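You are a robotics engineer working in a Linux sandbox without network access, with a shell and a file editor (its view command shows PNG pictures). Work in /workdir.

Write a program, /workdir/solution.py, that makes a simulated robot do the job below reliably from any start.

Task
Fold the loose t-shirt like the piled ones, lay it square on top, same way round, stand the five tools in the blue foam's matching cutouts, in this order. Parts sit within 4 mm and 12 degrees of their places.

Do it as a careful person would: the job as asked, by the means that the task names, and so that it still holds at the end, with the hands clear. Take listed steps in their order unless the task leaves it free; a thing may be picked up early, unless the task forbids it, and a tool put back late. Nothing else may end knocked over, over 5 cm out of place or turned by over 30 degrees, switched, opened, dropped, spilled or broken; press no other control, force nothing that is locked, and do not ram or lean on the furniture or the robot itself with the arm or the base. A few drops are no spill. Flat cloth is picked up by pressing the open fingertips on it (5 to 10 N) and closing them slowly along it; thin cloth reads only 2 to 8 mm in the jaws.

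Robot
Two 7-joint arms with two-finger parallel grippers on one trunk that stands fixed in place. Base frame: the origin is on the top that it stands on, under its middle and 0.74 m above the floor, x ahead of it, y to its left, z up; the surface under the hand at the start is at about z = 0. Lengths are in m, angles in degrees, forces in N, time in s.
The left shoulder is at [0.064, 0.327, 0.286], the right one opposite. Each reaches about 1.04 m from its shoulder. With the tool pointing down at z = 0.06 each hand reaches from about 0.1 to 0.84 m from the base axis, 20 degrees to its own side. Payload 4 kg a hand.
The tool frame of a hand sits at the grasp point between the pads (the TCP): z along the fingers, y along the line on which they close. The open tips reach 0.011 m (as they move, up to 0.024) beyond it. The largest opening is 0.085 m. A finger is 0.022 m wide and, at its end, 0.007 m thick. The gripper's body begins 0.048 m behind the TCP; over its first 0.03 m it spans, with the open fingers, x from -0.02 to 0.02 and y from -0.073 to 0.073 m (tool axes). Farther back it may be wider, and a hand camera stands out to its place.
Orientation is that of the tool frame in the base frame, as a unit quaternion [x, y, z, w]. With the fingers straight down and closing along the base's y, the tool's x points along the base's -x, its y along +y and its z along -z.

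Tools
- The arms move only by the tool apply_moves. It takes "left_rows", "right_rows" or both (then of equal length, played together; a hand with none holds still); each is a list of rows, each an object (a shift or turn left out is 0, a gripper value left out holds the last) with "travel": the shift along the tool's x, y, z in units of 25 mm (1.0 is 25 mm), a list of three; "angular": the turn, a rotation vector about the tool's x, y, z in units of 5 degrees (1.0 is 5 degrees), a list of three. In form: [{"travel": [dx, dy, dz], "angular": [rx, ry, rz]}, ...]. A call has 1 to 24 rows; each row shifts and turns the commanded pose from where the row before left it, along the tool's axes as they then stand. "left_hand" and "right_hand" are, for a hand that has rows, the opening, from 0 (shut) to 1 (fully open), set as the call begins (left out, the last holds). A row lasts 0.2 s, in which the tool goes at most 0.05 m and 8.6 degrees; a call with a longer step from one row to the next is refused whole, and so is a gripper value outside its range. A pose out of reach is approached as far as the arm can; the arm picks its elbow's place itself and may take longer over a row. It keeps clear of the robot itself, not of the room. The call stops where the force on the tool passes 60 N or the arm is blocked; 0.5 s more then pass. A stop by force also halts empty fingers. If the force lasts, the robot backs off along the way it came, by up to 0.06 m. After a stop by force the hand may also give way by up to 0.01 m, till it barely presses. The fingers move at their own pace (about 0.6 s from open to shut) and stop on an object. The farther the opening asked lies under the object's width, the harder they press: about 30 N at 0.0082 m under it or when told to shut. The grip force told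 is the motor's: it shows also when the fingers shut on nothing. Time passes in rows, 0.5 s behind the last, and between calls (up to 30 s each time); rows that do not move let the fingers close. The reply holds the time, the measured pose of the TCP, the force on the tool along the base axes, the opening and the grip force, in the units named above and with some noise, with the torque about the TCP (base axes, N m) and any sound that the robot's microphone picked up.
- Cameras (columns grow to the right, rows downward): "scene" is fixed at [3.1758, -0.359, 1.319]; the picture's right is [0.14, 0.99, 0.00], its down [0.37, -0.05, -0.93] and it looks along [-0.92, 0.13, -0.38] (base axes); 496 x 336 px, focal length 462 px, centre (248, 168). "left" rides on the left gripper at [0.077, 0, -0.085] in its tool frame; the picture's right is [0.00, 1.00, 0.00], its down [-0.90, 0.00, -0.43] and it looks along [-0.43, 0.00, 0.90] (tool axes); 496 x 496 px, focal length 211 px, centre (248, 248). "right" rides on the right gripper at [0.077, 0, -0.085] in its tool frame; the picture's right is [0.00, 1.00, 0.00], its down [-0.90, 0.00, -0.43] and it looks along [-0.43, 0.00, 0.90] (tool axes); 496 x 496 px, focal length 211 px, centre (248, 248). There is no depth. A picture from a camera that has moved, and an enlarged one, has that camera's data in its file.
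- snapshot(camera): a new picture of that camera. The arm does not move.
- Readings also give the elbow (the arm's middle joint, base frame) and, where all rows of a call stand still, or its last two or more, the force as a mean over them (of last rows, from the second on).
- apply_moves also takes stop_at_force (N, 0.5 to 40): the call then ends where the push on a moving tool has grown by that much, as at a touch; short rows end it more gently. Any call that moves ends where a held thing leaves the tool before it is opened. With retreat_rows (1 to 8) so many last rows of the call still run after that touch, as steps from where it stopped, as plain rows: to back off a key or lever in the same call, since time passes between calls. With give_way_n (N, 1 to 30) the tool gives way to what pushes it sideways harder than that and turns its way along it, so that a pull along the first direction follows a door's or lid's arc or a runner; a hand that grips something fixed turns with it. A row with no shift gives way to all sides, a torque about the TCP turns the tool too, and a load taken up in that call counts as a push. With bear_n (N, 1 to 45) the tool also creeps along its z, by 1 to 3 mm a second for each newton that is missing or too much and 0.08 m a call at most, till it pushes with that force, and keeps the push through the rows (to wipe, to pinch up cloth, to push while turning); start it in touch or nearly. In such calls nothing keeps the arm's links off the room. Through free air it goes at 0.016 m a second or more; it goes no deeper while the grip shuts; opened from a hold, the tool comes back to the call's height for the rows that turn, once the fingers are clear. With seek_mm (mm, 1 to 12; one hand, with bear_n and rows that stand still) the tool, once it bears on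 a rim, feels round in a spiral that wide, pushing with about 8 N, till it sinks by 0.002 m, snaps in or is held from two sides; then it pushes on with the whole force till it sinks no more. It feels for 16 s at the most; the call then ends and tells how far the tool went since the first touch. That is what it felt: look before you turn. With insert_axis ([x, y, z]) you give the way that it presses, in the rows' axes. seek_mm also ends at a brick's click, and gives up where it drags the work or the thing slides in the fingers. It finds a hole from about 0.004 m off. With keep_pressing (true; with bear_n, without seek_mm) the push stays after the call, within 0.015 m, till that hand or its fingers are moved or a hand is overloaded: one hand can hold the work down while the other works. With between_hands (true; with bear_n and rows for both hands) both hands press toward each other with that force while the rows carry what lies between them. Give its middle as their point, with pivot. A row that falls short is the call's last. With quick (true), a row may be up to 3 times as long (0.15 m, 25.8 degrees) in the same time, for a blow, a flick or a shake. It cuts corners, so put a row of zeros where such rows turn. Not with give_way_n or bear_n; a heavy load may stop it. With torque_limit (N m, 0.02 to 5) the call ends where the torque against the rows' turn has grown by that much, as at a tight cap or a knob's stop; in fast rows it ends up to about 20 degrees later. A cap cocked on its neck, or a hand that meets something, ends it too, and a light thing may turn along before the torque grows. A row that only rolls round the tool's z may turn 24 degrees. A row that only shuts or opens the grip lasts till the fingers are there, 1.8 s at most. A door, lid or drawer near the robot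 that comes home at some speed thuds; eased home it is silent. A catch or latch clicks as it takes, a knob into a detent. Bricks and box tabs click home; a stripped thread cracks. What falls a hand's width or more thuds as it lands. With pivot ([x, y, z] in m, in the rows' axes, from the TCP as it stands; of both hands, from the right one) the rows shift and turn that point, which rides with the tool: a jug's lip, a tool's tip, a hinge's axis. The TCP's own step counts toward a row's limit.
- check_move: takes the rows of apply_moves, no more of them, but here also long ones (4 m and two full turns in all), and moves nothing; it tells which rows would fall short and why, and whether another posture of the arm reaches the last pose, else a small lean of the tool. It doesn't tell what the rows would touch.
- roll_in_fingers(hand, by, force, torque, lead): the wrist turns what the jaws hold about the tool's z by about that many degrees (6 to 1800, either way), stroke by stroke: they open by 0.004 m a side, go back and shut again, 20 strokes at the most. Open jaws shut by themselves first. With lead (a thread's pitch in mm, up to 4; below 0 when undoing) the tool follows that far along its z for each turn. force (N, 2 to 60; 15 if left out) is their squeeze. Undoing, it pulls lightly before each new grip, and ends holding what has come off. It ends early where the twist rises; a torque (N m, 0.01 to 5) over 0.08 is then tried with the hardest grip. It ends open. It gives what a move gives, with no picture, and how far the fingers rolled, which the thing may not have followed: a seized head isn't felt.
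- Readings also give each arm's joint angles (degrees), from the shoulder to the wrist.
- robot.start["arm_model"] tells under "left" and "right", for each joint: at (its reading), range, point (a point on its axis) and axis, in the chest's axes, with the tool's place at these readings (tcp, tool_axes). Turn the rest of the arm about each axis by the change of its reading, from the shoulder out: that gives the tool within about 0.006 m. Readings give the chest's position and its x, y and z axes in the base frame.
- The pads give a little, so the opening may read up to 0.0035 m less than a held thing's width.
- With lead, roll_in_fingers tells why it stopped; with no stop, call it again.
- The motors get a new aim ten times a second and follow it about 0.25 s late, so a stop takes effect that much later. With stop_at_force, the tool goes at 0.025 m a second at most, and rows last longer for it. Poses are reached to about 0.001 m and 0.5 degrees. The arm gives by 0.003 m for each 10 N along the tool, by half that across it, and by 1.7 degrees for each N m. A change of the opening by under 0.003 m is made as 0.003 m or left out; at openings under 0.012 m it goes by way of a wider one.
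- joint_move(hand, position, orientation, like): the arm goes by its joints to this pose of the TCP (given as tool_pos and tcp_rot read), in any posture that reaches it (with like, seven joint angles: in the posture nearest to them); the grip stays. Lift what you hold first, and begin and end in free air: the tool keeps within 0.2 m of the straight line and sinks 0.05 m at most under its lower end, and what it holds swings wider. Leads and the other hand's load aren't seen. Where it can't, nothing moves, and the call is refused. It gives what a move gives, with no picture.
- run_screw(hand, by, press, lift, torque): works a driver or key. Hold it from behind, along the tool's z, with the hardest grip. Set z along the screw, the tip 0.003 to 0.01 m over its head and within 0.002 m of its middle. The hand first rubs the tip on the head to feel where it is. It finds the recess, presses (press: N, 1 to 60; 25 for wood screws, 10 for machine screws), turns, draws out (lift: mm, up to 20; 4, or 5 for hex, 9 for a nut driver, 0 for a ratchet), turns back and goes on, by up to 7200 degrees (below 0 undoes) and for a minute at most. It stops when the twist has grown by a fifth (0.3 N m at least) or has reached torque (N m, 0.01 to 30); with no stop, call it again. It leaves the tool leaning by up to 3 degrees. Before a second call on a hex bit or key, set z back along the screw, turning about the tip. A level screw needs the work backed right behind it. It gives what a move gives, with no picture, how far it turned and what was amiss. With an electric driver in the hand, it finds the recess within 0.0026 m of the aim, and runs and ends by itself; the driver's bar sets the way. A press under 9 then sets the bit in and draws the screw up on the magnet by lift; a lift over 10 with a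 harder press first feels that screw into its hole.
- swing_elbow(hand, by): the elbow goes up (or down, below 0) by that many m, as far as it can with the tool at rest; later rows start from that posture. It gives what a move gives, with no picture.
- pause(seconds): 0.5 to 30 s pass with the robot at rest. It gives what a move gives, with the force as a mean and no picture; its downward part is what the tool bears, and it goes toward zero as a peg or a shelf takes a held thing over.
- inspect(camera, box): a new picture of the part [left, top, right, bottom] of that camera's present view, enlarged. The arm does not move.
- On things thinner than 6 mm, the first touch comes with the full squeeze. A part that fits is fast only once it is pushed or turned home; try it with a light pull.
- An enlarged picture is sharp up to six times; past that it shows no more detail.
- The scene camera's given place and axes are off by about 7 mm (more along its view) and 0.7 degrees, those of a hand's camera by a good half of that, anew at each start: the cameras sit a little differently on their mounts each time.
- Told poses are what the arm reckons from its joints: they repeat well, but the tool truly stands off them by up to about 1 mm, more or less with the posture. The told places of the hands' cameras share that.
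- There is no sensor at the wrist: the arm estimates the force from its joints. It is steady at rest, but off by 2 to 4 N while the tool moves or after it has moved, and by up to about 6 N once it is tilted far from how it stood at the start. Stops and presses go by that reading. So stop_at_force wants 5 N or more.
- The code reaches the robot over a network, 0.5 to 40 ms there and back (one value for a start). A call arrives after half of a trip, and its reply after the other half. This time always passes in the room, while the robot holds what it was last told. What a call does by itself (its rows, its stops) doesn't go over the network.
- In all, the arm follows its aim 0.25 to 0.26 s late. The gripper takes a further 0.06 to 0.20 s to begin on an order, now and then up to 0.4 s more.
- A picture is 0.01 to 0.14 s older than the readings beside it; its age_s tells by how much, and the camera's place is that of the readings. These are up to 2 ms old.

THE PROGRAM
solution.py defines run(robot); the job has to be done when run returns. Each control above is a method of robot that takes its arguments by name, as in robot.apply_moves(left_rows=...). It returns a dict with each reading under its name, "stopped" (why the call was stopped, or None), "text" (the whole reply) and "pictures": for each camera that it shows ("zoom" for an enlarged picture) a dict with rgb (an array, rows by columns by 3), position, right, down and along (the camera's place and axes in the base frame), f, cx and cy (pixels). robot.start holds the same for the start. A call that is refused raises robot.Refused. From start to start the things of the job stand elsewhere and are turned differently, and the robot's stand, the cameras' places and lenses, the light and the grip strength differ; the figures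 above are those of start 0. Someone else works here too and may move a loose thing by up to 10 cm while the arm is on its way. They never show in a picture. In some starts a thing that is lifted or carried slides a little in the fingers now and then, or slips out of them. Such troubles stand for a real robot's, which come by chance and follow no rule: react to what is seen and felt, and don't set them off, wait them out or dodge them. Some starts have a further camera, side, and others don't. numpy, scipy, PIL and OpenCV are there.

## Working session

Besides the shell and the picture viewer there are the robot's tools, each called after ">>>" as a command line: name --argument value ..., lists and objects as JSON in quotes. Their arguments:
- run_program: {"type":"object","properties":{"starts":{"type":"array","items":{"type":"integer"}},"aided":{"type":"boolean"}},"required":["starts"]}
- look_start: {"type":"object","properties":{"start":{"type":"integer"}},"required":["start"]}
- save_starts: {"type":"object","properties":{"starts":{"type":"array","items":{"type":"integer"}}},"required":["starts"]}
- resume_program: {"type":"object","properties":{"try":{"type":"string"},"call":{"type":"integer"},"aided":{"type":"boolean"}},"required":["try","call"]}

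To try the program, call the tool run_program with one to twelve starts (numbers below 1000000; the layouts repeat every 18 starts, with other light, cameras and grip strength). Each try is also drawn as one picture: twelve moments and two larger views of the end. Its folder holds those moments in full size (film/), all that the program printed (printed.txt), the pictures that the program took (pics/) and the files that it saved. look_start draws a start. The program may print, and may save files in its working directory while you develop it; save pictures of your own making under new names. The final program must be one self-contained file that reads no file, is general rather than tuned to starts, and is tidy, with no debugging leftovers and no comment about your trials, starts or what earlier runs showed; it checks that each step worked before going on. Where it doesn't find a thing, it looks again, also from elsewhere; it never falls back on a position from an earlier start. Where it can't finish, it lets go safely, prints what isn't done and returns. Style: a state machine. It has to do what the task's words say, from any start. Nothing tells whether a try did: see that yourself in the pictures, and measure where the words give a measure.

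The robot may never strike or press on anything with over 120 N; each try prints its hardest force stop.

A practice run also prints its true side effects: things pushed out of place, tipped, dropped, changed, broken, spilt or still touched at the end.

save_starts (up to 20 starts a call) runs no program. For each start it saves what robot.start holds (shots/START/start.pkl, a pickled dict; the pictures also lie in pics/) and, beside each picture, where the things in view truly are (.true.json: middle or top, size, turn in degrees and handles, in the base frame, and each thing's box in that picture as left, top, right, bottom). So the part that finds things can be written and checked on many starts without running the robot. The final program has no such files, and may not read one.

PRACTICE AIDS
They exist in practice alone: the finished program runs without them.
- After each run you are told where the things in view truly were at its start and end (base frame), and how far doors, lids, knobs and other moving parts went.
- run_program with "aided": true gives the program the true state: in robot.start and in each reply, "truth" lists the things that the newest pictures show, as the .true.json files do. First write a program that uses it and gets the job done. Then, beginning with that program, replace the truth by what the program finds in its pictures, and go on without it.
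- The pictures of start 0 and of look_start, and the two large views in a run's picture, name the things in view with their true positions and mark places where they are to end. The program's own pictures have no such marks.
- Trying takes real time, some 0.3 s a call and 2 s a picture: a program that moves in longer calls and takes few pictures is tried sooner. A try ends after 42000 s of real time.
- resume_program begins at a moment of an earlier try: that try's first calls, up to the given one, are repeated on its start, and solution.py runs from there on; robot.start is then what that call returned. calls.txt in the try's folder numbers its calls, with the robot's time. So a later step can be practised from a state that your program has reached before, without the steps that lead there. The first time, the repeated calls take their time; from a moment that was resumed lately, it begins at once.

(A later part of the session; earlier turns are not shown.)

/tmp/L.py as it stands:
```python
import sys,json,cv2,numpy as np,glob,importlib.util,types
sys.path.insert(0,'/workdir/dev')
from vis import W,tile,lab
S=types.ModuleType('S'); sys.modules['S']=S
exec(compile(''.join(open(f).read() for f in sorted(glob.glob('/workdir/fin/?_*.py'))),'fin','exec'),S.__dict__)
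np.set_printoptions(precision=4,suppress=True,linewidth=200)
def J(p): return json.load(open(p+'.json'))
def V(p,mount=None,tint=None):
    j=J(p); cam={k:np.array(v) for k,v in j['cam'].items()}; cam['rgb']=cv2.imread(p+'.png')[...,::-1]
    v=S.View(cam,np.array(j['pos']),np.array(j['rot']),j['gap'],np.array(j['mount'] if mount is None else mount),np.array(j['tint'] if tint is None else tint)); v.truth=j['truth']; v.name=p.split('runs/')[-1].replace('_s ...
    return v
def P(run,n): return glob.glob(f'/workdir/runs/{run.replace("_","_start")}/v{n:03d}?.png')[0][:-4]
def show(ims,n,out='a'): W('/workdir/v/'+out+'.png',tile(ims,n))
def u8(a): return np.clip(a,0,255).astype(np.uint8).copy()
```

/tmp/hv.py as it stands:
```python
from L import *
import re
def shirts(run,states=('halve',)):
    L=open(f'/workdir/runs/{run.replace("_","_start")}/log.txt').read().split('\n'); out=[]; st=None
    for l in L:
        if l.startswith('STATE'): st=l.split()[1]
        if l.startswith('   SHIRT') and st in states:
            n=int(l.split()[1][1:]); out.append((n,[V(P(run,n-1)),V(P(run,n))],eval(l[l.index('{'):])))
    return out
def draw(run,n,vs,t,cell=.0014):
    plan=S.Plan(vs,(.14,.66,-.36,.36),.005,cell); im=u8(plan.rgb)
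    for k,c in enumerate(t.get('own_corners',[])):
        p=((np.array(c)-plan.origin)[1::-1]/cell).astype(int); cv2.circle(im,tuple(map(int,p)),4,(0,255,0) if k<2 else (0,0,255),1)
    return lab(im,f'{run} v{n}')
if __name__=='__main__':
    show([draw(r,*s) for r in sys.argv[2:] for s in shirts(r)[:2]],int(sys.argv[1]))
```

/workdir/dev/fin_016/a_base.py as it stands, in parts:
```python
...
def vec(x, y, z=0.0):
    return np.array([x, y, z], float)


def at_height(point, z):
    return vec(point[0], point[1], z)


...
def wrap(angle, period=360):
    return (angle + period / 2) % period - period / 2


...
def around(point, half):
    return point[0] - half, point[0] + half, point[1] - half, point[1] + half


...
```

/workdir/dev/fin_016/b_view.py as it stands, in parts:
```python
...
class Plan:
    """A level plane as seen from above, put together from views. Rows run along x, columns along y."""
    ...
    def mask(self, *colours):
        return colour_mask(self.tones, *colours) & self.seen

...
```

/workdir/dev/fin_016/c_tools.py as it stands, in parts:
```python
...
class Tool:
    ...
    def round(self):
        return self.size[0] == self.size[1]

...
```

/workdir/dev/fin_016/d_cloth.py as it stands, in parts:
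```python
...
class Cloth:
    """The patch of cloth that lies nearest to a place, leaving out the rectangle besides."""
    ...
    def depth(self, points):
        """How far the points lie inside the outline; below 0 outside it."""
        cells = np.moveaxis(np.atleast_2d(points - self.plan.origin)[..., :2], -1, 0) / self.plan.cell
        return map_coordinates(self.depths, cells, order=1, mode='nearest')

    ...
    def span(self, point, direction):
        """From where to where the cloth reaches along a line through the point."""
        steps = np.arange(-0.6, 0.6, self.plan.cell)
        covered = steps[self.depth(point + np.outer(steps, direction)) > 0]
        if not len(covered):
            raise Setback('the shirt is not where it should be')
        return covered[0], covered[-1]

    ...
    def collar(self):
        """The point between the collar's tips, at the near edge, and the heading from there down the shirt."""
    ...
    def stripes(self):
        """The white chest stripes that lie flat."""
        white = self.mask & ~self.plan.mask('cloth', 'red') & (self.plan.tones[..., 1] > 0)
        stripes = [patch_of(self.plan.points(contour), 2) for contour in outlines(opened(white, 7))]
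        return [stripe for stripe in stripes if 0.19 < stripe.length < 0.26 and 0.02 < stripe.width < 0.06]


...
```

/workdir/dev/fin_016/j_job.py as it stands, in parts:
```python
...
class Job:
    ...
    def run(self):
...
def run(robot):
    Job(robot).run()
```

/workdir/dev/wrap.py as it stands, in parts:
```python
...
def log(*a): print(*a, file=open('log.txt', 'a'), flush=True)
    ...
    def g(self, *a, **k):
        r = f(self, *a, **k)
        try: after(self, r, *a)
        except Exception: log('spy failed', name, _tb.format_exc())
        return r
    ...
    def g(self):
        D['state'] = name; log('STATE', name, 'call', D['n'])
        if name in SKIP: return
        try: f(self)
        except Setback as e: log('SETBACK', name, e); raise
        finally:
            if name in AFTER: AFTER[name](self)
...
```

```bash
cd /workdir/runs; grep -v "^\[" 016_start1/log.txt | cut -c1-230 | head -150
```

```text
START 1
VAR 30 [(-0.1, 0.555), (0.163, 0.32)] [(0.05, 0.28), (-0.05, 0.19), (-0.115, 0.054)] 0.012 0.028
STATE calibrate call 0
   foam [ 0.31   -0.0989  0.    ] -90.0 {'tape': array([ 0.2782, -0.0535]), 'level': array([ 0.3552, -0.0633]), 'jar': array([ 0.2759, -0.1539]), 'padlock': array([ 0.3552, -0.1591]), 'penlight': array([ 0.3181, -0.1108])} ([0.31,
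   mount left [ 0.0015 -0.0064 -0.0018 -0.4853  0.3013  0.0037]
   foam [ 0.3104 -0.102   0.    ] -90.0 {'tape': array([ 0.2776, -0.0558]), 'level': array([ 0.3566, -0.066 ]), 'jar': array([ 0.2755, -0.1585]), 'padlock': array([ 0.3564, -0.1638]), 'penlight': array([ 0.3186, -0.1144])} ([0.31,
   mount right [ 0.0008 -0.0017  0.0053 -0.2009  0.1871 -0.0377]
STATE survey call 45
   foam [ 0.3108 -0.1045  0.    ] -90.0 {'tape': array([ 0.2784, -0.0589]), 'level': array([ 0.356 , -0.0687]), 'jar': array([ 0.2764, -0.1599]), 'padlock': array([ 0.356 , -0.1649]), 'penlight': array([ 0.3188, -0.1164])} ([0.31,
   spot level v052 (array([ 0.5315, -0.1246,  0.017 ]), 'q', np.float64(0.87), 'stands') ('err', array([1.5, 2.4, 0. ]), np.float64(0.1), 'tilt', 0)
   spot tape v052 (array([ 0.4367, -0.1705,  0.017 ]), 'q', np.float64(0.81), 'stands') ('err', array([-0.3,  2.5,  0. ]), np.float64(0.7), 'tilt', 0)
   spot jar v055 (array([0.5178, 0.0155, 0.0285]), 'q', np.float64(0.96), 'stands') ('err', array([ 0.8,  0.5, -0.5]), np.float64(78.5), 'tilt', 0)
   spot penlight v059 (array([0.4483, 0.5661, 0.036 ]), 'q', np.float64(1.0), 'stands') ('err', array([-0.7,  1.1,  0. ]), np.float64(87.0), 'tilt', 0)
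   spot padlock v059 (array([0.5202, 0.6981, 0.038 ]), 'q', np.float64(0.86), 'stands') ('err', array([0.2, 4.1, 0. ]), np.float64(0.8), 'tilt', 0)
   pile v061 [0.1837 0.7539 0.    ] 17.3 0.372 0.286 [([0.184, 0.75, 0.029], 107.0), ([0.18, 0.757, 0.009], 105.0)]
   SHIRT v066 {'centre': [0.29, 0.254, 0.014], 'corners': [[0.176, 0.519, 0.009], [0.168, 0.038, 0.006], [0.52, 0.072, 0.022], [0.508, 0.447, 0.002]], 'top_z': 0.057, 'own_corners': [[0.511, 0.074, 0.002], [0.508, 0.447, 0.002], [
STATE park_tools call 66
   spot tape v070 (array([ 0.4367, -0.171 ,  0.017 ]), 'q', np.float64(0.78), 'stands') ('err', array([-0.3,  2. ,  0. ]), np.float64(0.3), 'tilt', 0)
   MOVED pocket tape [0.437, -0.173, 0.017] [0.446, -0.2, 0.017] 0
   MOVED pocket tape [0.446, -0.2, 0.017] [0.453, -0.222, 0.017] 0
SETBACK park_tools the fingers came down on something at the tape
STATE park_tools call 74
   spot tape v077 None ('err', None, None, 'tilt', 0)
   spot tape v080 (array([ 0.453 , -0.2217,  0.017 ]), 'q', np.float64(0.84), 'stands') ('err', array([-0. ,  0.3,  0. ]), np.float64(0.5), 'tilt', 0)
   spot tape v083 (array([ 0.4527, -0.2204,  0.017 ]), 'q', np.float64(0.78), 'stands') ('err', array([-0.3,  1.6,  0. ]), np.float64(0.1), 'tilt', 0)
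   touch 0.0047
   spot tape v094 (array([ 0.5305, -0.3591,  0.017 ]), 'q', np.float64(0.81), 'stands') ('err', array([-0.5,  0.9,  0. ]), np.float64(-0.3), 'tilt', 0)
   spot level v097 (array([ 0.5302, -0.1264,  0.017 ]), 'q', np.float64(0.87), 'stands') ('err', array([0.2, 0.6, 0. ]), np.float64(0.3), 'tilt', 0)
   touch -0.0004
   spot level v108 (array([ 0.42  , -0.3591,  0.017 ]), 'q', np.float64(0.87), 'stands') ('err', array([-0. ,  0.9,  0. ]), np.float64(0.4), 'tilt', 0)
   spot jar v111 (array([0.5172, 0.0158, 0.0285]), 'q', np.float64(0.9), 'stands') ('err', array([ 0.2,  0.8, -0.5]), np.float64(78.9), 'tilt', 0)
   touch -0.0003
   spot jar v123 (array([ 0.3189, -0.3594,  0.0285]), 'q', np.float64(0.9), 'stands') ('err', array([ 0.9,  0.6, -0.5]), np.float64(-29.1), 'tilt', 0)
   spot padlock v127 (array([0.5202, 0.6941, 0.038 ]), 'q', np.float64(0.74), 'stands') ('err', array([0.2, 0.1, 0. ]), np.float64(0.7), 'tilt', 0)
   touch -0.0002
   spot padlock v138 (array([0.5548, 0.9422, 0.038 ]), 'q', np.float64(0.76), 'stands') ('err', array([-0.2,  1.2,  0. ]), np.float64(-0.1), 'tilt', 0)
   spot penlight v141 (array([0.4488, 0.5656, 0.036 ]), 'q', np.float64(1.0), 'stands') ('err', array([-0.2,  0.6, -0. ]), np.float64(87.0), 'tilt', 0)
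   touch 0.0189
   spot penlight v152 (array([0.5481, 0.8631, 0.036 ]), 'q', np.float64(1.0), 'stands') ('err', array([ 0.1,  0.1, -0. ]), np.float64(45.0), 'tilt', 0)
STATE clear_foam call 152
   foam [ 0.3106 -0.1041  0.    ] -90.0 {'tape': array([ 0.2784, -0.0589]), 'level': array([ 0.356 , -0.0687]), 'jar': array([ 0.2764, -0.1596]), 'padlock': array([ 0.356 , -0.1645]), 'penlight': array([ 0.3188, -0.1162])} ([0.31,
   foam [ 0.3106 -0.1041  0.    ] -90.0 {'tape': array([ 0.2784, -0.0589]), 'level': array([ 0.356 , -0.0687]), 'jar': array([ 0.2764, -0.1596]), 'padlock': array([ 0.356 , -0.1645]), 'penlight': array([ 0.3187, -0.1161])} ([0.31,
   MOVED tool foam [0.311, -0.105, 0.011] [0.116, -0.116, 0.011] 0
   foam [ 0.116  -0.1155  0.    ] -90.0 {'tape': array([ 0.0838, -0.0701]), 'level': array([ 0.1614, -0.0803]), 'jar': array([ 0.0818, -0.171 ]), 'padlock': array([ 0.1614, -0.1763]), 'penlight': array([ 0.1241, -0.1276])} ([0.116
STATE spread call 174
   SHIRT v178 {'centre': [0.29, 0.254, 0.014], 'corners': [[0.176, 0.519, 0.009], [0.168, 0.038, 0.006], [0.52, 0.072, 0.022], [0.508, 0.447, 0.002]], 'top_z': 0.057, 'own_corners': [[0.511, 0.074, 0.002], [0.508, 0.447, 0.002], [
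   shirt moved? v182 False
   shirt moved? v183 False
   T spread 1 {'centre': [0.292, 0.254, 0.016], 'corners': [[0.176, 0.519, 0.009], [0.168, 0.038, 0.006], [0.521, 0.057, 0.038], [0.511, 0.446, 0.05]], 'top_z': 0.08, 'own_corners': [[0.524, 0.075, 0.071], [0.503, 0.442, 0.057], [
   T spread 2 {'centre': [0.252, 0.012, 0.355], 'corners': [[0.227, 0.27, 0.148], [0.247, -0.251, 0.145], [0.281, -0.234, 0.162], [0.284, 0.273, 0.159]], 'top_z': 0.726, 'own_corners': [[0.289, -0.214, 0.675], [0.293, 0.226, 0.715
   T spread 3 {'centre': [0.485, 0.012, 0.013], 'corners': [[0.362, 0.265, 0.002], [0.366, -0.229, 0.003], [0.576, -0.225, 0.012], [0.58, 0.258, 0.002]], 'top_z': 0.076, 'own_corners': [[0.568, -0.207, 0.067], [0.559, 0.231, 0.048
STATE halve call 191
   SHIRT v195 {'centre': [0.485, 0.012, 0.012], 'corners': [[0.362, 0.265, 0.002], [0.366, -0.229, 0.003], [0.577, -0.225, 0.008], [0.58, 0.258, 0.002]], 'top_z': 0.067, 'own_corners': [[0.579, -0.213, 0.029], [0.563, 0.227, 0.031
   collar (array([0.2701, 0.0243, 0.    ]), np.float64(0.3287823998889305))
   shirt moved? v201 False
   shirt moved? v202 False
   T halve 4 {'centre': [0.244, -0.037, 0.39], 'corners': [[0.202, 0.2, 0.487], [0.232, -0.26, 0.054], [0.28, -0.253, 0.12], [0.268, 0.221, 0.447]], 'top_z': 0.652, 'own_corners': [[0.273, -0.254, 0.056], [0.233, 0.165, 0.039], [0
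   T halve 5 {'centre': [0.498, -0.038, 0.028], 'corners': [[0.318, 0.162, 0.014], [0.318, -0.286, 0.011], [0.628, -0.274, -0.015], [0.645, 0.176, 0.009]], 'top_z': 0.139, 'own_corners': [[0.329, -0.257, 0.002], [0.318, 0.162, 0.0
   T halve 6 {'centre': [0.431, -0.037, 0.009], 'corners': [[0.287, 0.17, 0.011], [0.294, -0.286, 0.009], [0.584, -0.284, 0.011], [0.583, 0.176, 0.022]], 'top_z': 0.034, 'own_corners': [[0.306, -0.253, 0.002], [0.302, 0.162, 0.001
   SHIRT v219 {'centre': [0.431, -0.037, 0.009], 'corners': [[0.294, 0.171, 0.019], [0.294, -0.286, 0.009], [0.584, -0.284, 0.01], [0.584, 0.176, 0.021]], 'top_z': 0.033, 'own_corners': [[0.306, -0.253, 0.002], [0.305, 0.156, 0.00
SETBACK halve the collar does not lie flat
STATE halve call 219
   SHIRT v223 {'centre': [0.431, -0.037, 0.009], 'corners': [[0.294, 0.171, 0.019], [0.294, -0.286, 0.009], [0.584, -0.284, 0.01], [0.584, 0.176, 0.021]], 'top_z': 0.033, 'own_corners': [[0.306, -0.253, 0.002], [0.305, 0.156, 0.00
SETBACK halve the collar does not lie flat
STATE halve call 223
   SHIRT v227 {'centre': [0.431, -0.037, 0.009], 'corners': [[0.294, 0.171, 0.019], [0.294, -0.286, 0.009], [0.584, -0.284, 0.01], [0.584, 0.176, 0.021]], 'top_z': 0.033, 'own_corners': [[0.306, -0.253, 0.002], [0.305, 0.156, 0.00
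SETBACK halve the collar does not lie flat
STATE return_foam call 227
   foam [ 0.116  -0.1155  0.    ] -90.0 {'tape': array([ 0.0838, -0.0701]), 'level': array([ 0.1614, -0.0803]), 'jar': array([ 0.0819, -0.1711]), 'padlock': array([ 0.1614, -0.1763]), 'penlight': array([ 0.1242, -0.1276])} ([0.116
   MOVED tool foam [0.116, -0.115, 0.012] [0.311, -0.104, 0.011] 0
   foam [ 0.312  -0.1034  0.    ] -90.0 {'tape': array([ 0.2798, -0.058 ]), 'level': array([ 0.3574, -0.0682]), 'jar': array([ 0.2779, -0.159 ]), 'padlock': array([ 0.3574, -0.1642]), 'penlight': array([ 0.3202, -0.1155])} ([0.312
STATE stand_tools call 245
   spot level v248 (array([ 0.4203, -0.3591,  0.017 ]), 'q', np.float64(0.88), 'stands') ('err', array([0.3, 0.9, 0. ]), np.float64(0.3), 'tilt', 0)
   foam [ 0.3124 -0.1033  0.    ] -89.8 {'tape': array([ 0.28 , -0.058]), 'level': array([ 0.3577, -0.0679]), 'jar': array([ 0.2784, -0.159 ]), 'padlock': array([ 0.358 , -0.1639]), 'penlight': array([ 0.3206, -0.1154])} ([0.312, 
   spot level v255 (array([ 0.4202, -0.359 ,  0.017 ]), 'q', np.float64(0.88), 'stands') ('err', array([0.2, 1. , 0. ]), np.float64(0.6), 'tilt', 0)
   foam moved? v260 False
   touch 0.0213
   foam moved? v264 False
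   touch 0.0075
   foam moved? v267 False
   spot level v272 (array([ 0.3583, -0.0677,  0.025 ]), 'q', np.float64(0.82), 'stands') ('err', array([0.3, 0.3, 0. ]), np.float64(0.2), 'tilt', 0)
   spot tape v275 (array([ 0.5302, -0.3591,  0.017 ]), 'q', np.float64(0.8), 'stands') ('err', array([-0.8,  0.9,  0. ]), np.float64(-0.4), 'tilt', 0)
   foam [ 0.3126 -0.1034  0.    ] -90.0 {'tape': array([ 0.2804, -0.058 ]), 'level': array([ 0.358 , -0.0682]), 'jar': array([ 0.2785, -0.159 ]), 'padlock': array([ 0.358 , -0.1642]), 'penlight': array([ 0.3208, -0.1155])} ([0.312
   spot tape v282 (array([ 0.5298, -0.3593,  0.017 ]), 'q', np.float64(0.8), 'stands') ('err', array([-1.2,  0.7,  0. ]), np.float64(-0.5), 'tilt', 0)
   foam moved? v287 False
   touch 0.0339
   foam moved? v291 False
   touch 0.0334
   foam moved? v295 False
   touch 0.0196
   foam moved? v299 False
   touch 0.0328
   foam moved? v303 False
   touch 0.0333
   foam moved? v307 False
   touch 0.0337
   foam moved? v311 False
   touch 0.0333
   foam moved? v315 False
   touch 0.033
   foam moved? v319 False
   touch 0.0334
   foam moved? v323 False
   touch 0.0332
SETBACK stand_tools the tape does not go into its cutout
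   touch 0.0111
STATE stand_tools call 331
   spot jar v334 (array([ 0.3193, -0.3595,  0.0285]), 'q', np.float64(0.91), 'stands') ('err', array([ 1.3,  0.5, -0.5]), np.float64(-36.7), 'tilt', 0)
   foam [ 0.3127 -0.1031  0.    ] -89.8 {'tape': array([ 0.2803, -0.0579]), 'level': array([ 0.358 , -0.0677]), 'jar': array([ 0.2788, -0.1589]), 'padlock': array([ 0.3584, -0.1637]), 'penlight': array([ 0.321 , -0.1152])} ([0.312
   spot jar v341 (array([ 0.3188, -0.3594,  0.0285]), 'q', np.float64(0.91), 'stands') ('err', array([ 0.8,  0.6, -0.5]), np.float64(-31.2), 'tilt', 0)
   foam moved? v346 False
   touch 0.0084
   foam moved? v349 False
   spot jar v354 (array([ 0.2777, -0.1588,  0.0365]), 'q', np.float64(0.92), 'stands') ('err', array([ 0.7,  1.2, -0.5]), np.float64(-72.6), 'tilt', 0)
   spot penlight v358 (array([0.5485, 0.863 , 0.036 ]), 'q', np.float64(1.0), 'stands') ('err', array([ 0.5,  0. , -0. ]), np.float64(45.0), 'tilt', 0)
   foam [ 0.3117 -0.1031  0.    ] -90.0 {'tape': array([ 0.2795, -0.0577]), 'level': array([ 0.3571, -0.0679]), 'jar': array([ 0.2776, -0.1587]), 'padlock': array([ 0.3571, -0.1639]), 'penlight': array([ 0.3199, -0.1152])} ([0.312
   spot penlight v367 (array([0.5482, 0.8634, 0.036 ]), 'q', np.float64(1.0), 'stands') ('err', array([ 0.2,  0.4, -0. ]), np.float64(45.0), 'tilt', 0)
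   foam moved? v374 False
   touch 0.0215
   foam moved? v378 False
   touch 0.008
   foam moved? v381 False
   spot penlight v388 (array([ 0.3192, -0.1156,  0.044 ]), 'q', np.float64(1.0), 'stands') ('err', array([-0.8,  0.4,  0. ]), np.float64(-23.0), 'tilt', 0)
   spot padlock v392 (array([0.555 , 0.9417, 0.038 ]), 'q', np.float64(0.77), 'stands') ('err', array([0. , 0.7, 0. ]), np.float64(-0.1), 'tilt', 0)
   foam [ 0.2945 -0.0792  0.    ] -89.8 {'tape': array([ 0.2797, -0.0585])} ([0.312, -0.104, 0.011], 90.0)
SETBACK stand_tools the cutout for the padlock is not in view
STATE stand_tools call 397
   spot level v402 None ('err', None, None, 'tilt', 0)
   spot level v405 (array([ 0.3583, -0.0691,  0.017 ]), 'q', np.float64(0.76), 'stands') ('err', array([ 0.3, -1.1, -8. ]), np.float64(0.2), 'tilt', 0)
   spot level v408 (array([ 0.3583, -0.0692,  0.017 ]), 'q', np.float64(0.86), 'stands') ('err', array([ 0.3, -1.2, -8. ]), np.float64(0.4), 'tilt', 0)
   foam [ 0.3128 -0.1034  0.    ] -89.8 {'tape': array([ 0.2806, -0.0583])} ([0.312, -0.104, 0.011], 90.0)
SETBACK stand_tools the cutout for the level is not in view
STATE stand_tools call 412
   spot tape v415 (array([ 0.4613, -0.3296,  0.017 ]), 'q', np.float64(0.8), 'stands') ('err', array([-0.7,  0.4,  0. ]), np.float64(-0.5), 'tilt', 0)
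   foam [ 0.3124 -0.1028  0.    ] 89.9 {'tape': array([ 0.2802, -0.0578])} ([0.312, -0.104, 0.011], 90.0)
   spot tape v422 (array([ 0.4612, -0.3296,  0.017 ]), 'q', np.float64(0.8), 'stands') ('err', array([-0.8,  0.4,  0. ]), np.float64(-0.4), 'tilt', 0)
   foam moved? v427 False
   touch 0.0221
   foam moved? v431 False
   touch 0.0218
   foam moved? v435 False
   touch 0.0081
   foam moved? v438 False
   spot tape v443 (array([ 0.2809, -0.0593,  0.025 ]), 'q', np.float64(0.82), 'stands') ('err', array([0.9, 0.7, 0. ]), np.float64(-0.1), 'tilt', 0)
   spot jar v446 (array([ 0.2776, -0.1585,  0.0365]), 'q', np.float64(0.91), 'stands') ('err', array([ 0.6,  1.5, -0.5]), np.float64(-67.4), 'tilt', 0)
   touch 0.0051
   spot jar v457 (array([0.4638, 0.0082, 0.0285]), 'q', np.float64(0.89), 'stands') ('err', array([-1.2,  0.2, -7.5]), np.float64(-76.5), 'tilt', 0)
   foam [ 0.3121 -0.103   0.    ] -90.0 {'jar': array([ 0.278 , -0.1586])} ([0.312, -0.104, 0.011], 90.0)
   spot jar v464 (array([0.464 , 0.0086, 0.0285]), 'q', np.float64(0.9), 'stands') ('err', array([-1. ,  0.6, -7.5]), np.float64(-80.4), 'tilt', 0)
   foam moved? v469 False
```

```bash
cd /tmp; cat > m1.py <<'EOF'
from hv import *
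import re
def cases(run):
    L=open(f'/workdir/runs/{run.replace("_","_start")}/log.txt').read().split('\n'); cur=None; st=None
    for l in L:
        if l.startswith('STATE'): st=l.split()[1]
        if l.startswith('   SHIRT'): cur=int(l.split()[1][1:])
        if l.startswith('   shirt moved?'): yield st,cur,int(l.split()[2][1:]),l.split()[3]=='True'
def pic(run,cur,n):
    vs=[V(P(run,cur-1)),V(P(run,cur))]; v=V(P(run,n)); j=J(P(run,n)); place=S.at_height(np.array(j['pos'])+.024*np.array(j['rot'])[:,2],0)
    c=S.Cloth(vs,place,.005)
    ims=[]
    for views in (vs,[v]):
        plan=S.Plan(views,S.around(place,.09),.005,.0005); im=u8(plan.rgb); d=c.depth(plan.grid)
        im[abs(d)<.0005]=(0,255,0)
        wrong=(plan.mask('cloth')&(d<-.012))|(plan.mask('table')&(d>.012)); im[wrong]=(0,0,255)
        ims.append(lab(im,f'{run} {n}'))
    return ims+[cv2.resize(u8(v.rgb),(360,360))]
if __name__=='__main__':
    ims=[]
    for st,cur,n,m in cases('016_2'):
        if m: ims+=pic('016_2',cur,n)
    show(ims[:6],3)
EOF
python3 m1.py; cp /workdir/v/a.png /workdir/v/b.png; python3 hv.py 2 016_1 016_0; cd /workdir/runs; grep -h "shirt moved" 01[3-6]*/log.txt | awk '{print $4}' | sort | uniq -c;  grep -l "shirt moved.*True" */log.txt
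```

```text
    116 False
      4 True
016_start2/log.txt
```

View /workdir/v/b.png

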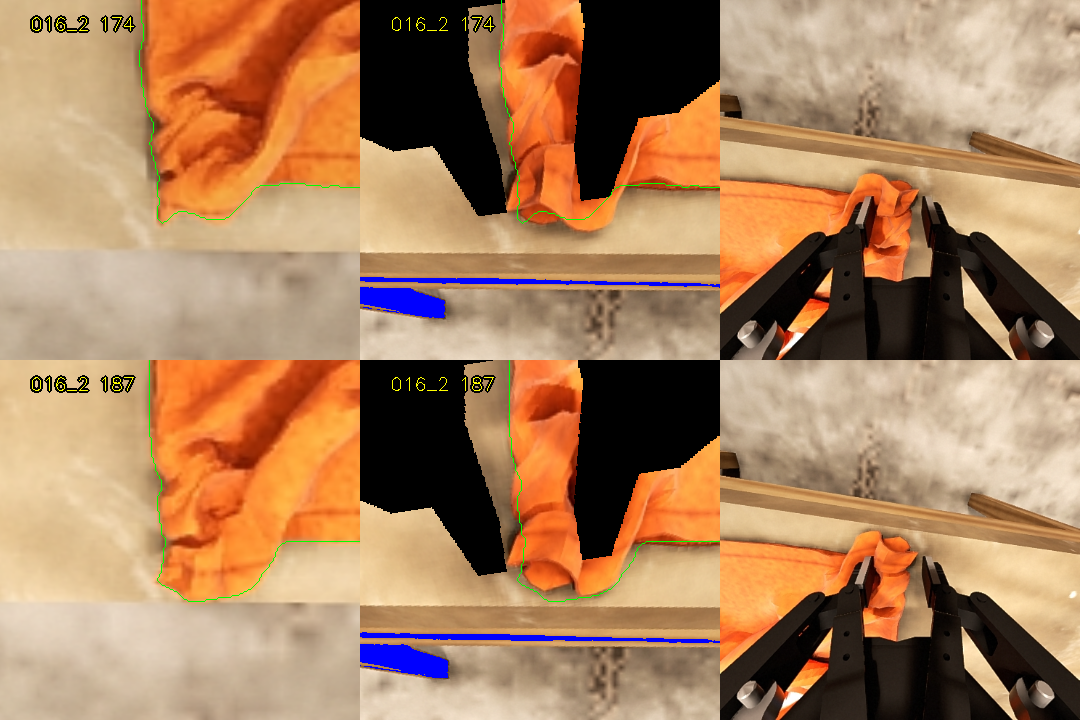

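View /workdir/v/a.png

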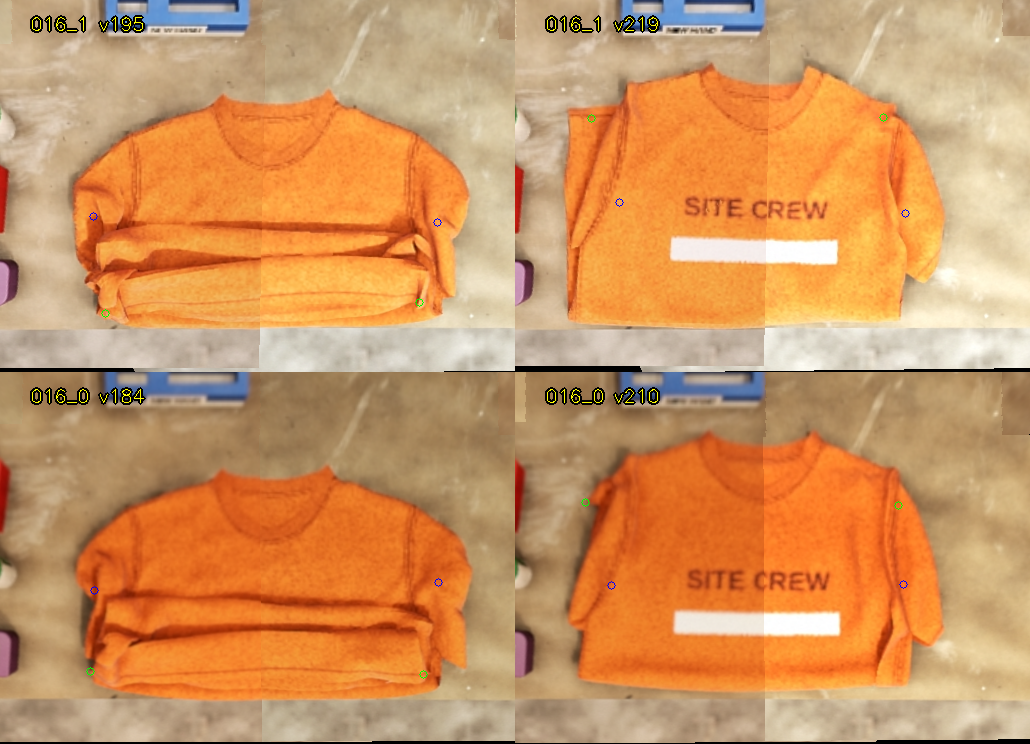

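```bash
cd /tmp; cat > h1.py <<'EOF'
from hv import *
import os
for d in sorted(glob.glob('/workdir/runs/01[56]_start*')):
    run=d.split('/')[-1].replace('_start','_'); L=open(d+'/log.txt').read().split('\n')
    T=[eval(l[l.index('{'):]) for l in L if l.startswith('   T halve')]
    sh=shirts(run)
    if len(sh)<2 or len(T)<3: continue
    col=[l for l in L if l.startswith('   collar')][0]
    hang=np.array(T[0]['own_corners']); 
    i=[k for k,l in enumerate(L) if l.startswith('STATE halve')][0]
    gl=[l for l in L[i:] if 'bear_n' in l][1]; g=re.findall(r' g(\S+)',gl)
    n,vs,t=sh[1]; c=S.Cloth(vs,S.vec(.4,-.015),.005); oc=np.array(t['own_corners']); st=c.stripes()
    try: co,cy=c.collar()
    except S.Setback: co,cy=np.array(t.get('top_edge',[np.nan]*3)),np.nan
    f=c.span(S.vec(.55,0),S.Y)
    print(run, col[17:42], col[-22:-15] if 0 else re.findall(r'float64\((\S{5})',col), 'gaps',g[0::2],'| hang hem y %.3f dz %.3f'%(hang[:2,1].mean(),hang[1,2]-hang[0,2]),'| hem y %.3f x %.3f %.3f'%(oc[:2,1].mean(),oc[0,0],oc[1,0]),'| collar',co[:2].round(3),round(cy,1),'stripe',st and (st[0].centre[:2].round(3),round(S.wrap(st[0].yaw+90,180),1)),'fold %.3f %.3f'%f)
EOF
python3 h1.py
```

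```text
015_0 [0.271 , 0.0327, 0.    ]) ['-0.42'] gaps ['6.4', '6.8'] | hang hem y -0.041 dz -0.014 | hem y -0.024 x 0.314 0.303 | collar [ 0.219 -0.018] -1.8 stripe (array([ 0.487, -0.024]), np.float64(-1.5)) fold -0.273 0.218
015_1 [0.2679, 0.0151, 0.    ]) ['0.122'] gaps ['4.8', '6.0'] | hang hem y -0.068 dz -0.016 | hem y -0.058 x 0.288 0.326 | collar [ 0.221 -0.011] -3.8 stripe (array([ 0.48 , -0.031]), np.float64(-2.9)) fold -0.266 0.198
015_13 [0.2617, 0.0346, 0.    ]) ['-1.16'] gaps ['2.6', '3.2'] | hang hem y -0.043 dz -0.021 | hem y -0.029 x 0.342 0.328 | collar [ 0.209 -0.016] -3.2 stripe (array([ 0.466, -0.024]), np.float64(0.0)) fold -0.260 0.180
015_187 [0.268 , 0.0152, 0.    ]) ['0.266'] gaps ['4.0', '6.8'] | hang hem y -0.017 dz 0.000 | hem y -0.009 x 0.341 0.305 | collar [ 0.209 -0.018] 0.3 stripe (array([ 0.473, -0.024]), np.float64(-0.0)) fold -0.171 0.153
015_3 [0.275 , 0.0194, 0.    ]) ['0.160'] gaps ['4.8', '3.5'] | hang hem y -0.030 dz -0.013 | hem y -0.029 x 0.310 0.310 | collar [ 0.224 -0.02 ] -2.3 stripe (array([ 0.491, -0.031]), np.float64(-3.5)) fold -0.280 0.198
015_4 [0.2629, 0.0417, 0.    ]) ['-0.91'] gaps ['4.0', '4.4'] | hang hem y -0.005 dz 0.000 | hem y -0.035 x 0.304 0.338 | collar [ 0.216 -0.02 ] -1.1 stripe (array([ 0.485, -0.024]), np.float64(-0.8)) fold -0.260 0.191
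015_43 [0.2592, 0.0258, 0.    ]) ['-0.37'] gaps ['4.4', '3.2'] | hang hem y -0.075 dz -0.021 | hem y -0.063 x 0.311 0.330 | collar [ 0.221 -0.014] -3.1 stripe (array([ 0.481, -0.031]), np.float64(-2.4)) fold -0.279 0.194
015_7 [0.2654, 0.0416, 0.    ]) ['-1.53'] gaps ['5.3', '3.6'] | hang hem y 0.011 dz -0.009 | hem y -0.014 x 0.313 0.299 | collar [ 0.218 -0.02 ] -0.3 stripe (array([ 0.486, -0.019]), np.float64(-0.2)) fold -0.254 0.222
015_9 [0.2764, 0.0226, 0.    ]) ['0.359'] gaps ['3.5', '4.5'] | hang hem y -0.026 dz -0.008 | hem y -0.029 x 0.297 0.300 | collar [ 0.22  -0.012] -2.4 stripe (array([ 0.485, -0.024]), np.float64(-1.7)) fold -0.274 0.217
016_0 [0.2735, 0.0224, 0.    ]) ['0.198'] gaps ['4.8', '4.0'] | hang hem y -0.042 dz -0.006 | hem y -0.042 x 0.322 0.327 | collar [ 0.223 -0.017] -1.8 stripe (array([ 0.491, -0.022]), np.float64(-0.8)) fold -0.272 0.193
016_1 [0.2701, 0.0243, 0.    ]) ['0.328'] gaps ['2.3', '3.9'] | hang hem y -0.044 dz -0.017 | hem y -0.049 x 0.306 0.305 | collar [nan nan] nan stripe (array([ 0.491, -0.026]), np.float64(-1.4)) fold -0.287 0.181
016_13 [0.2674, 0.0384, 0.    ]) ['-0.43'] gaps ['2.9', '3.2'] | hang hem y -0.034 dz -0.006 | hem y -0.027 x 0.294 0.332 | collar [ 0.212 -0.017] 0.5 stripe (array([ 0.474, -0.022]), np.float64(-0.0)) fold -0.257 0.196
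016_14 [0.2657, 0.037 , 0.    ]) ['-1.06'] gaps ['4.4', '4.4'] | hang hem y -0.045 dz -0.017 | hem y -0.043 x 0.266 0.334 | collar [ 0.2   -0.018] -2.6 stripe (array([ 0.467, -0.022]), np.float64(-1.5)) fold -0.269 0.206
016_187 [0.2686, 0.0143, 0.    ]) ['-0.03'] gaps ['5.8', '6.5'] | hang hem y -0.051 dz -0.014 | hem y -0.048 x 0.262 0.309 | collar [ 0.21  -0.016] -3.1 stripe (array([ 0.474, -0.032]), np.float64(-2.2)) fold -0.225 0.198
016_3 [0.2733, 0.0194, 0.    ]) ['0.107'] gaps ['4.0', '4.4'] | hang hem y -0.019 dz 0.001 | hem y -0.022 x 0.312 0.287 | collar [ 0.215 -0.023] -0.2 stripe (array([ 0.483, -0.022]), np.float64(-0.6)) fold -0.271 0.217
016_4 [0.2649, 0.0417, 0.    ]) ['-0.94'] gaps ['4.8', '4.8'] | hang hem y -0.045 dz -0.025 | hem y -0.051 x 0.299 0.276 | collar [ 0.21  -0.018] 1.0 stripe (array([ 0.478, -0.019]), np.float64(-0.2)) fold -0.265 0.214
016_43 [0.2716, 0.0223, 0.    ]) ['0.753'] gaps ['2.7', '4.4'] | hang hem y -0.003 dz 0.012 | hem y -0.005 x 0.329 0.320 | collar [ 0.224 -0.02 ] 1.3 stripe (array([ 0.488, -0.022]), np.float64(0.6)) fold -0.263 0.226
016_5 [0.2615, 0.0416, 0.    ]) ['-1.86'] gaps ['4.5', '3.2'] | hang hem y -0.046 dz -0.004 | hem y -0.029 x 0.348 0.342 | collar [ 0.22  -0.017] -2.2 stripe (array([ 0.485, -0.026]), np.float64(-1.7)) fold -0.276 0.178
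016_7 [0.2693, 0.0297, 0.    ]) ['-1.12'] gaps ['5.9', '5.0'] | hang hem y -0.012 dz -0.011 | hem y -0.029 x 0.332 0.336 | collar [ 0.21  -0.014] -4.6 stripe (array([ 0.47 , -0.034]), np.float64(-4.1)) fold -0.143 0.191
016_9 [0.2702, 0.0368, 0.    ]) ['-1.04'] gaps ['3.5', '4.5'] | hang hem y -0.033 dz -0.011 | hem y -0.022 x 0.307 0.292 | collar [ 0.22  -0.014] -3.5 stripe (array([ 0.486, -0.029]), np.float64(-3.0)) fold -0.279 0.210
```

```bash
cd /tmp; cat > h2.py <<'EOF'
from hv import *
from scipy.optimize import least_squares
vec,turn,Z,Y,X,neckline=S.vec,S.turn,S.Z,S.Y,S.X,S.neckline
def collar(self,half=.16):
    across = np.linspace(-half, half, 81)
    template = np.column_stack([neckline(across), across, 0 * across])
    def misfit(pose): return self.depth(vec(*pose[:2]) + template @ turn(Z * pose[2]).T)
    middle = self.plan.grid[self.mask].mean(axis=0) * (1, 1, 0)
    near_edge = [middle + y * Y + self.span(middle + y * Y, X)[0] * X for y in np.arange(-0.08, 0.081, 0.01)]
    guesses = [(x - neckline(0), y, yaw) for x, y, _ in near_edge for yaw in range(-20, 21, 4)]
    best = min(guesses, key=lambda pose: np.minimum(abs(misfit(pose)), 0.01).sum())
    pose = least_squares(misfit, best, x_scale=(0.01, 0.01, 3), loss='soft_l1', f_scale=0.003).x
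    return pose,abs(misfit(pose)).mean(),vec(*pose[:2]) + template @ turn(Z * pose[2]).T
ims=[]
for d in sorted(glob.glob('/workdir/runs/01[56]_start*')):
    run=d.split('/')[-1].replace('_start','_')
    for k,(n,vs,t) in enumerate(shirts(run)[:2]):
        c=S.Cloth(vs,vec(.4,-.015),.005); p,m,pts=collar(c); p2,m2,_=collar(c,.12)
        print(run,k,p.round(3),round(m*1000,1),'|',p2.round(3),round(m2*1000,1))
        if m>.0042:
            plan=S.Plan(vs,(.17,.37,-.26,.26),.005,.0007); im=u8(plan.rgb); im[abs(c.depth(plan.grid))<.0005]=(0,0,255)
            for q in pts: cv2.circle(im,tuple(int(a) for a in ((q-plan.origin)[1::-1]/.0007)),1,(0,255,0))
            ims.append(lab(im,run))
show(ims,2)
EOF
python3 h2.py
```

```text
015_0 0 [ 0.271  0.033 -0.425] 1.3 | [ 0.271  0.034 -0.025] 1.0
015_0 1 [ 0.219 -0.018 -1.764] 3.0 | [ 0.22  -0.017 -0.894] 3.2
015_1 0 [0.268 0.015 0.123] 1.3 | [0.268 0.014 0.732] 1.1
015_1 1 [ 0.221 -0.011 -3.815] 3.4 | [ 0.222 -0.011 -2.87 ] 3.6
015_13 0 [ 0.262  0.035 -1.163] 1.2 | [ 0.262  0.035 -0.733] 1.3
015_13 1 [ 0.209 -0.016 -3.162] 3.6 | [ 0.211 -0.015 -2.103] 3.9
015_187 0 [0.268 0.015 0.267] 1.4 | [0.268 0.014 0.912] 1.0
015_187 1 [ 0.209 -0.018  0.305] 3.7 | [ 0.211 -0.017  1.514] 3.6
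015_3 0 [0.275 0.019 0.16 ] 1.3 | [0.275 0.02  0.819] 1.1
015_3 1 [ 0.224 -0.02  -2.279] 3.0 | [ 0.225 -0.019 -1.946] 3.4
015_4 0 [ 0.263  0.042 -0.917] 1.4 | [ 0.263  0.041 -0.016] 1.2
015_4 1 [ 0.216 -0.02  -1.058] 3.0 | [ 0.217 -0.02  -0.155] 3.2
015_43 0 [ 0.259  0.026 -0.379] 1.4 | [0.259 0.025 0.256] 1.3
015_43 1 [ 0.221 -0.014 -3.052] 3.8 | [ 0.223 -0.015 -1.716] 3.7
015_7 0 [ 0.265  0.042 -1.53 ] 1.2 | [ 0.265  0.042 -1.037] 1.3
015_7 1 [ 0.218 -0.02  -0.349] 3.0 | [ 0.219 -0.022 -0.143] 3.2
015_9 0 [0.276 0.023 0.359] 1.6 | [0.277 0.023 0.953] 1.3
015_9 1 [ 0.22  -0.012 -2.373] 3.4 | [ 0.221 -0.014 -1.984] 3.4
016_0 0 [0.274 0.022 0.198] 1.3 | [0.274 0.023 0.787] 1.1
016_0 1 [ 0.223 -0.017 -1.836] 2.7 | [ 0.224 -0.016 -1.087] 3.0
016_1 0 [0.27  0.024 0.329] 1.3 | [0.27  0.025 0.766] 1.0
016_1 1 [ 0.23  -0.015 -3.265] 6.3 | [ 0.238 -0.025 -6.347] 6.6
016_13 0 [ 0.267  0.038 -0.433] 1.4 | [0.268 0.038 0.074] 1.2
016_13 1 [ 0.212 -0.017  0.452] 3.3 | [ 0.214 -0.016  1.463] 3.2
016_14 0 [ 0.266  0.037 -1.067] 1.9 | [ 0.266  0.037 -0.208] 1.4
016_14 1 [ 0.2   -0.018 -2.574] 3.5 | [ 0.202 -0.019 -2.61 ] 3.6
016_187 0 [ 0.269  0.014 -0.04 ] 1.5 | [0.269 0.014 0.719] 1.1
016_187 1 [ 0.21  -0.016 -3.052] 4.1 | [ 0.211 -0.014 -1.408] 3.8
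016_3 0 [0.273 0.019 0.107] 1.4 | [0.274 0.019 0.769] 1.1
016_3 1 [ 0.215 -0.023 -0.225] 3.7 | [ 0.217 -0.021  0.291] 3.9
016_4 0 [ 0.265  0.042 -0.943] 1.4 | [ 0.265  0.042 -0.271] 1.2
016_4 1 [ 0.21  -0.018  1.03 ] 3.5 | [ 0.212 -0.016  1.681] 3.3
016_43 0 [0.272 0.022 0.754] 1.2 | [0.271 0.022 1.34 ] 0.9
016_43 1 [ 0.224 -0.02   1.312] 3.7 | [ 0.225 -0.018  2.548] 3.5
016_5 0 [ 0.261  0.042 -1.867] 1.4 | [ 0.262  0.042 -1.276] 1.2
016_5 1 [ 0.22  -0.017 -2.194] 3.1 | [ 0.222 -0.017 -2.072] 3.3
016_7 0 [ 0.269  0.03  -1.12 ] 1.7 | [ 0.27   0.029 -0.58 ] 1.4
016_7 1 [ 0.21  -0.014 -4.606] 4.0 | [ 0.212 -0.012 -4.306] 4.4
016_9 0 [ 0.27   0.037 -1.048] 1.7 | [ 0.27   0.037 -0.372] 1.5
016_9 1 [ 0.22  -0.014 -3.542] 3.9 | [ 0.223 -0.012 -2.576] 3.9
```

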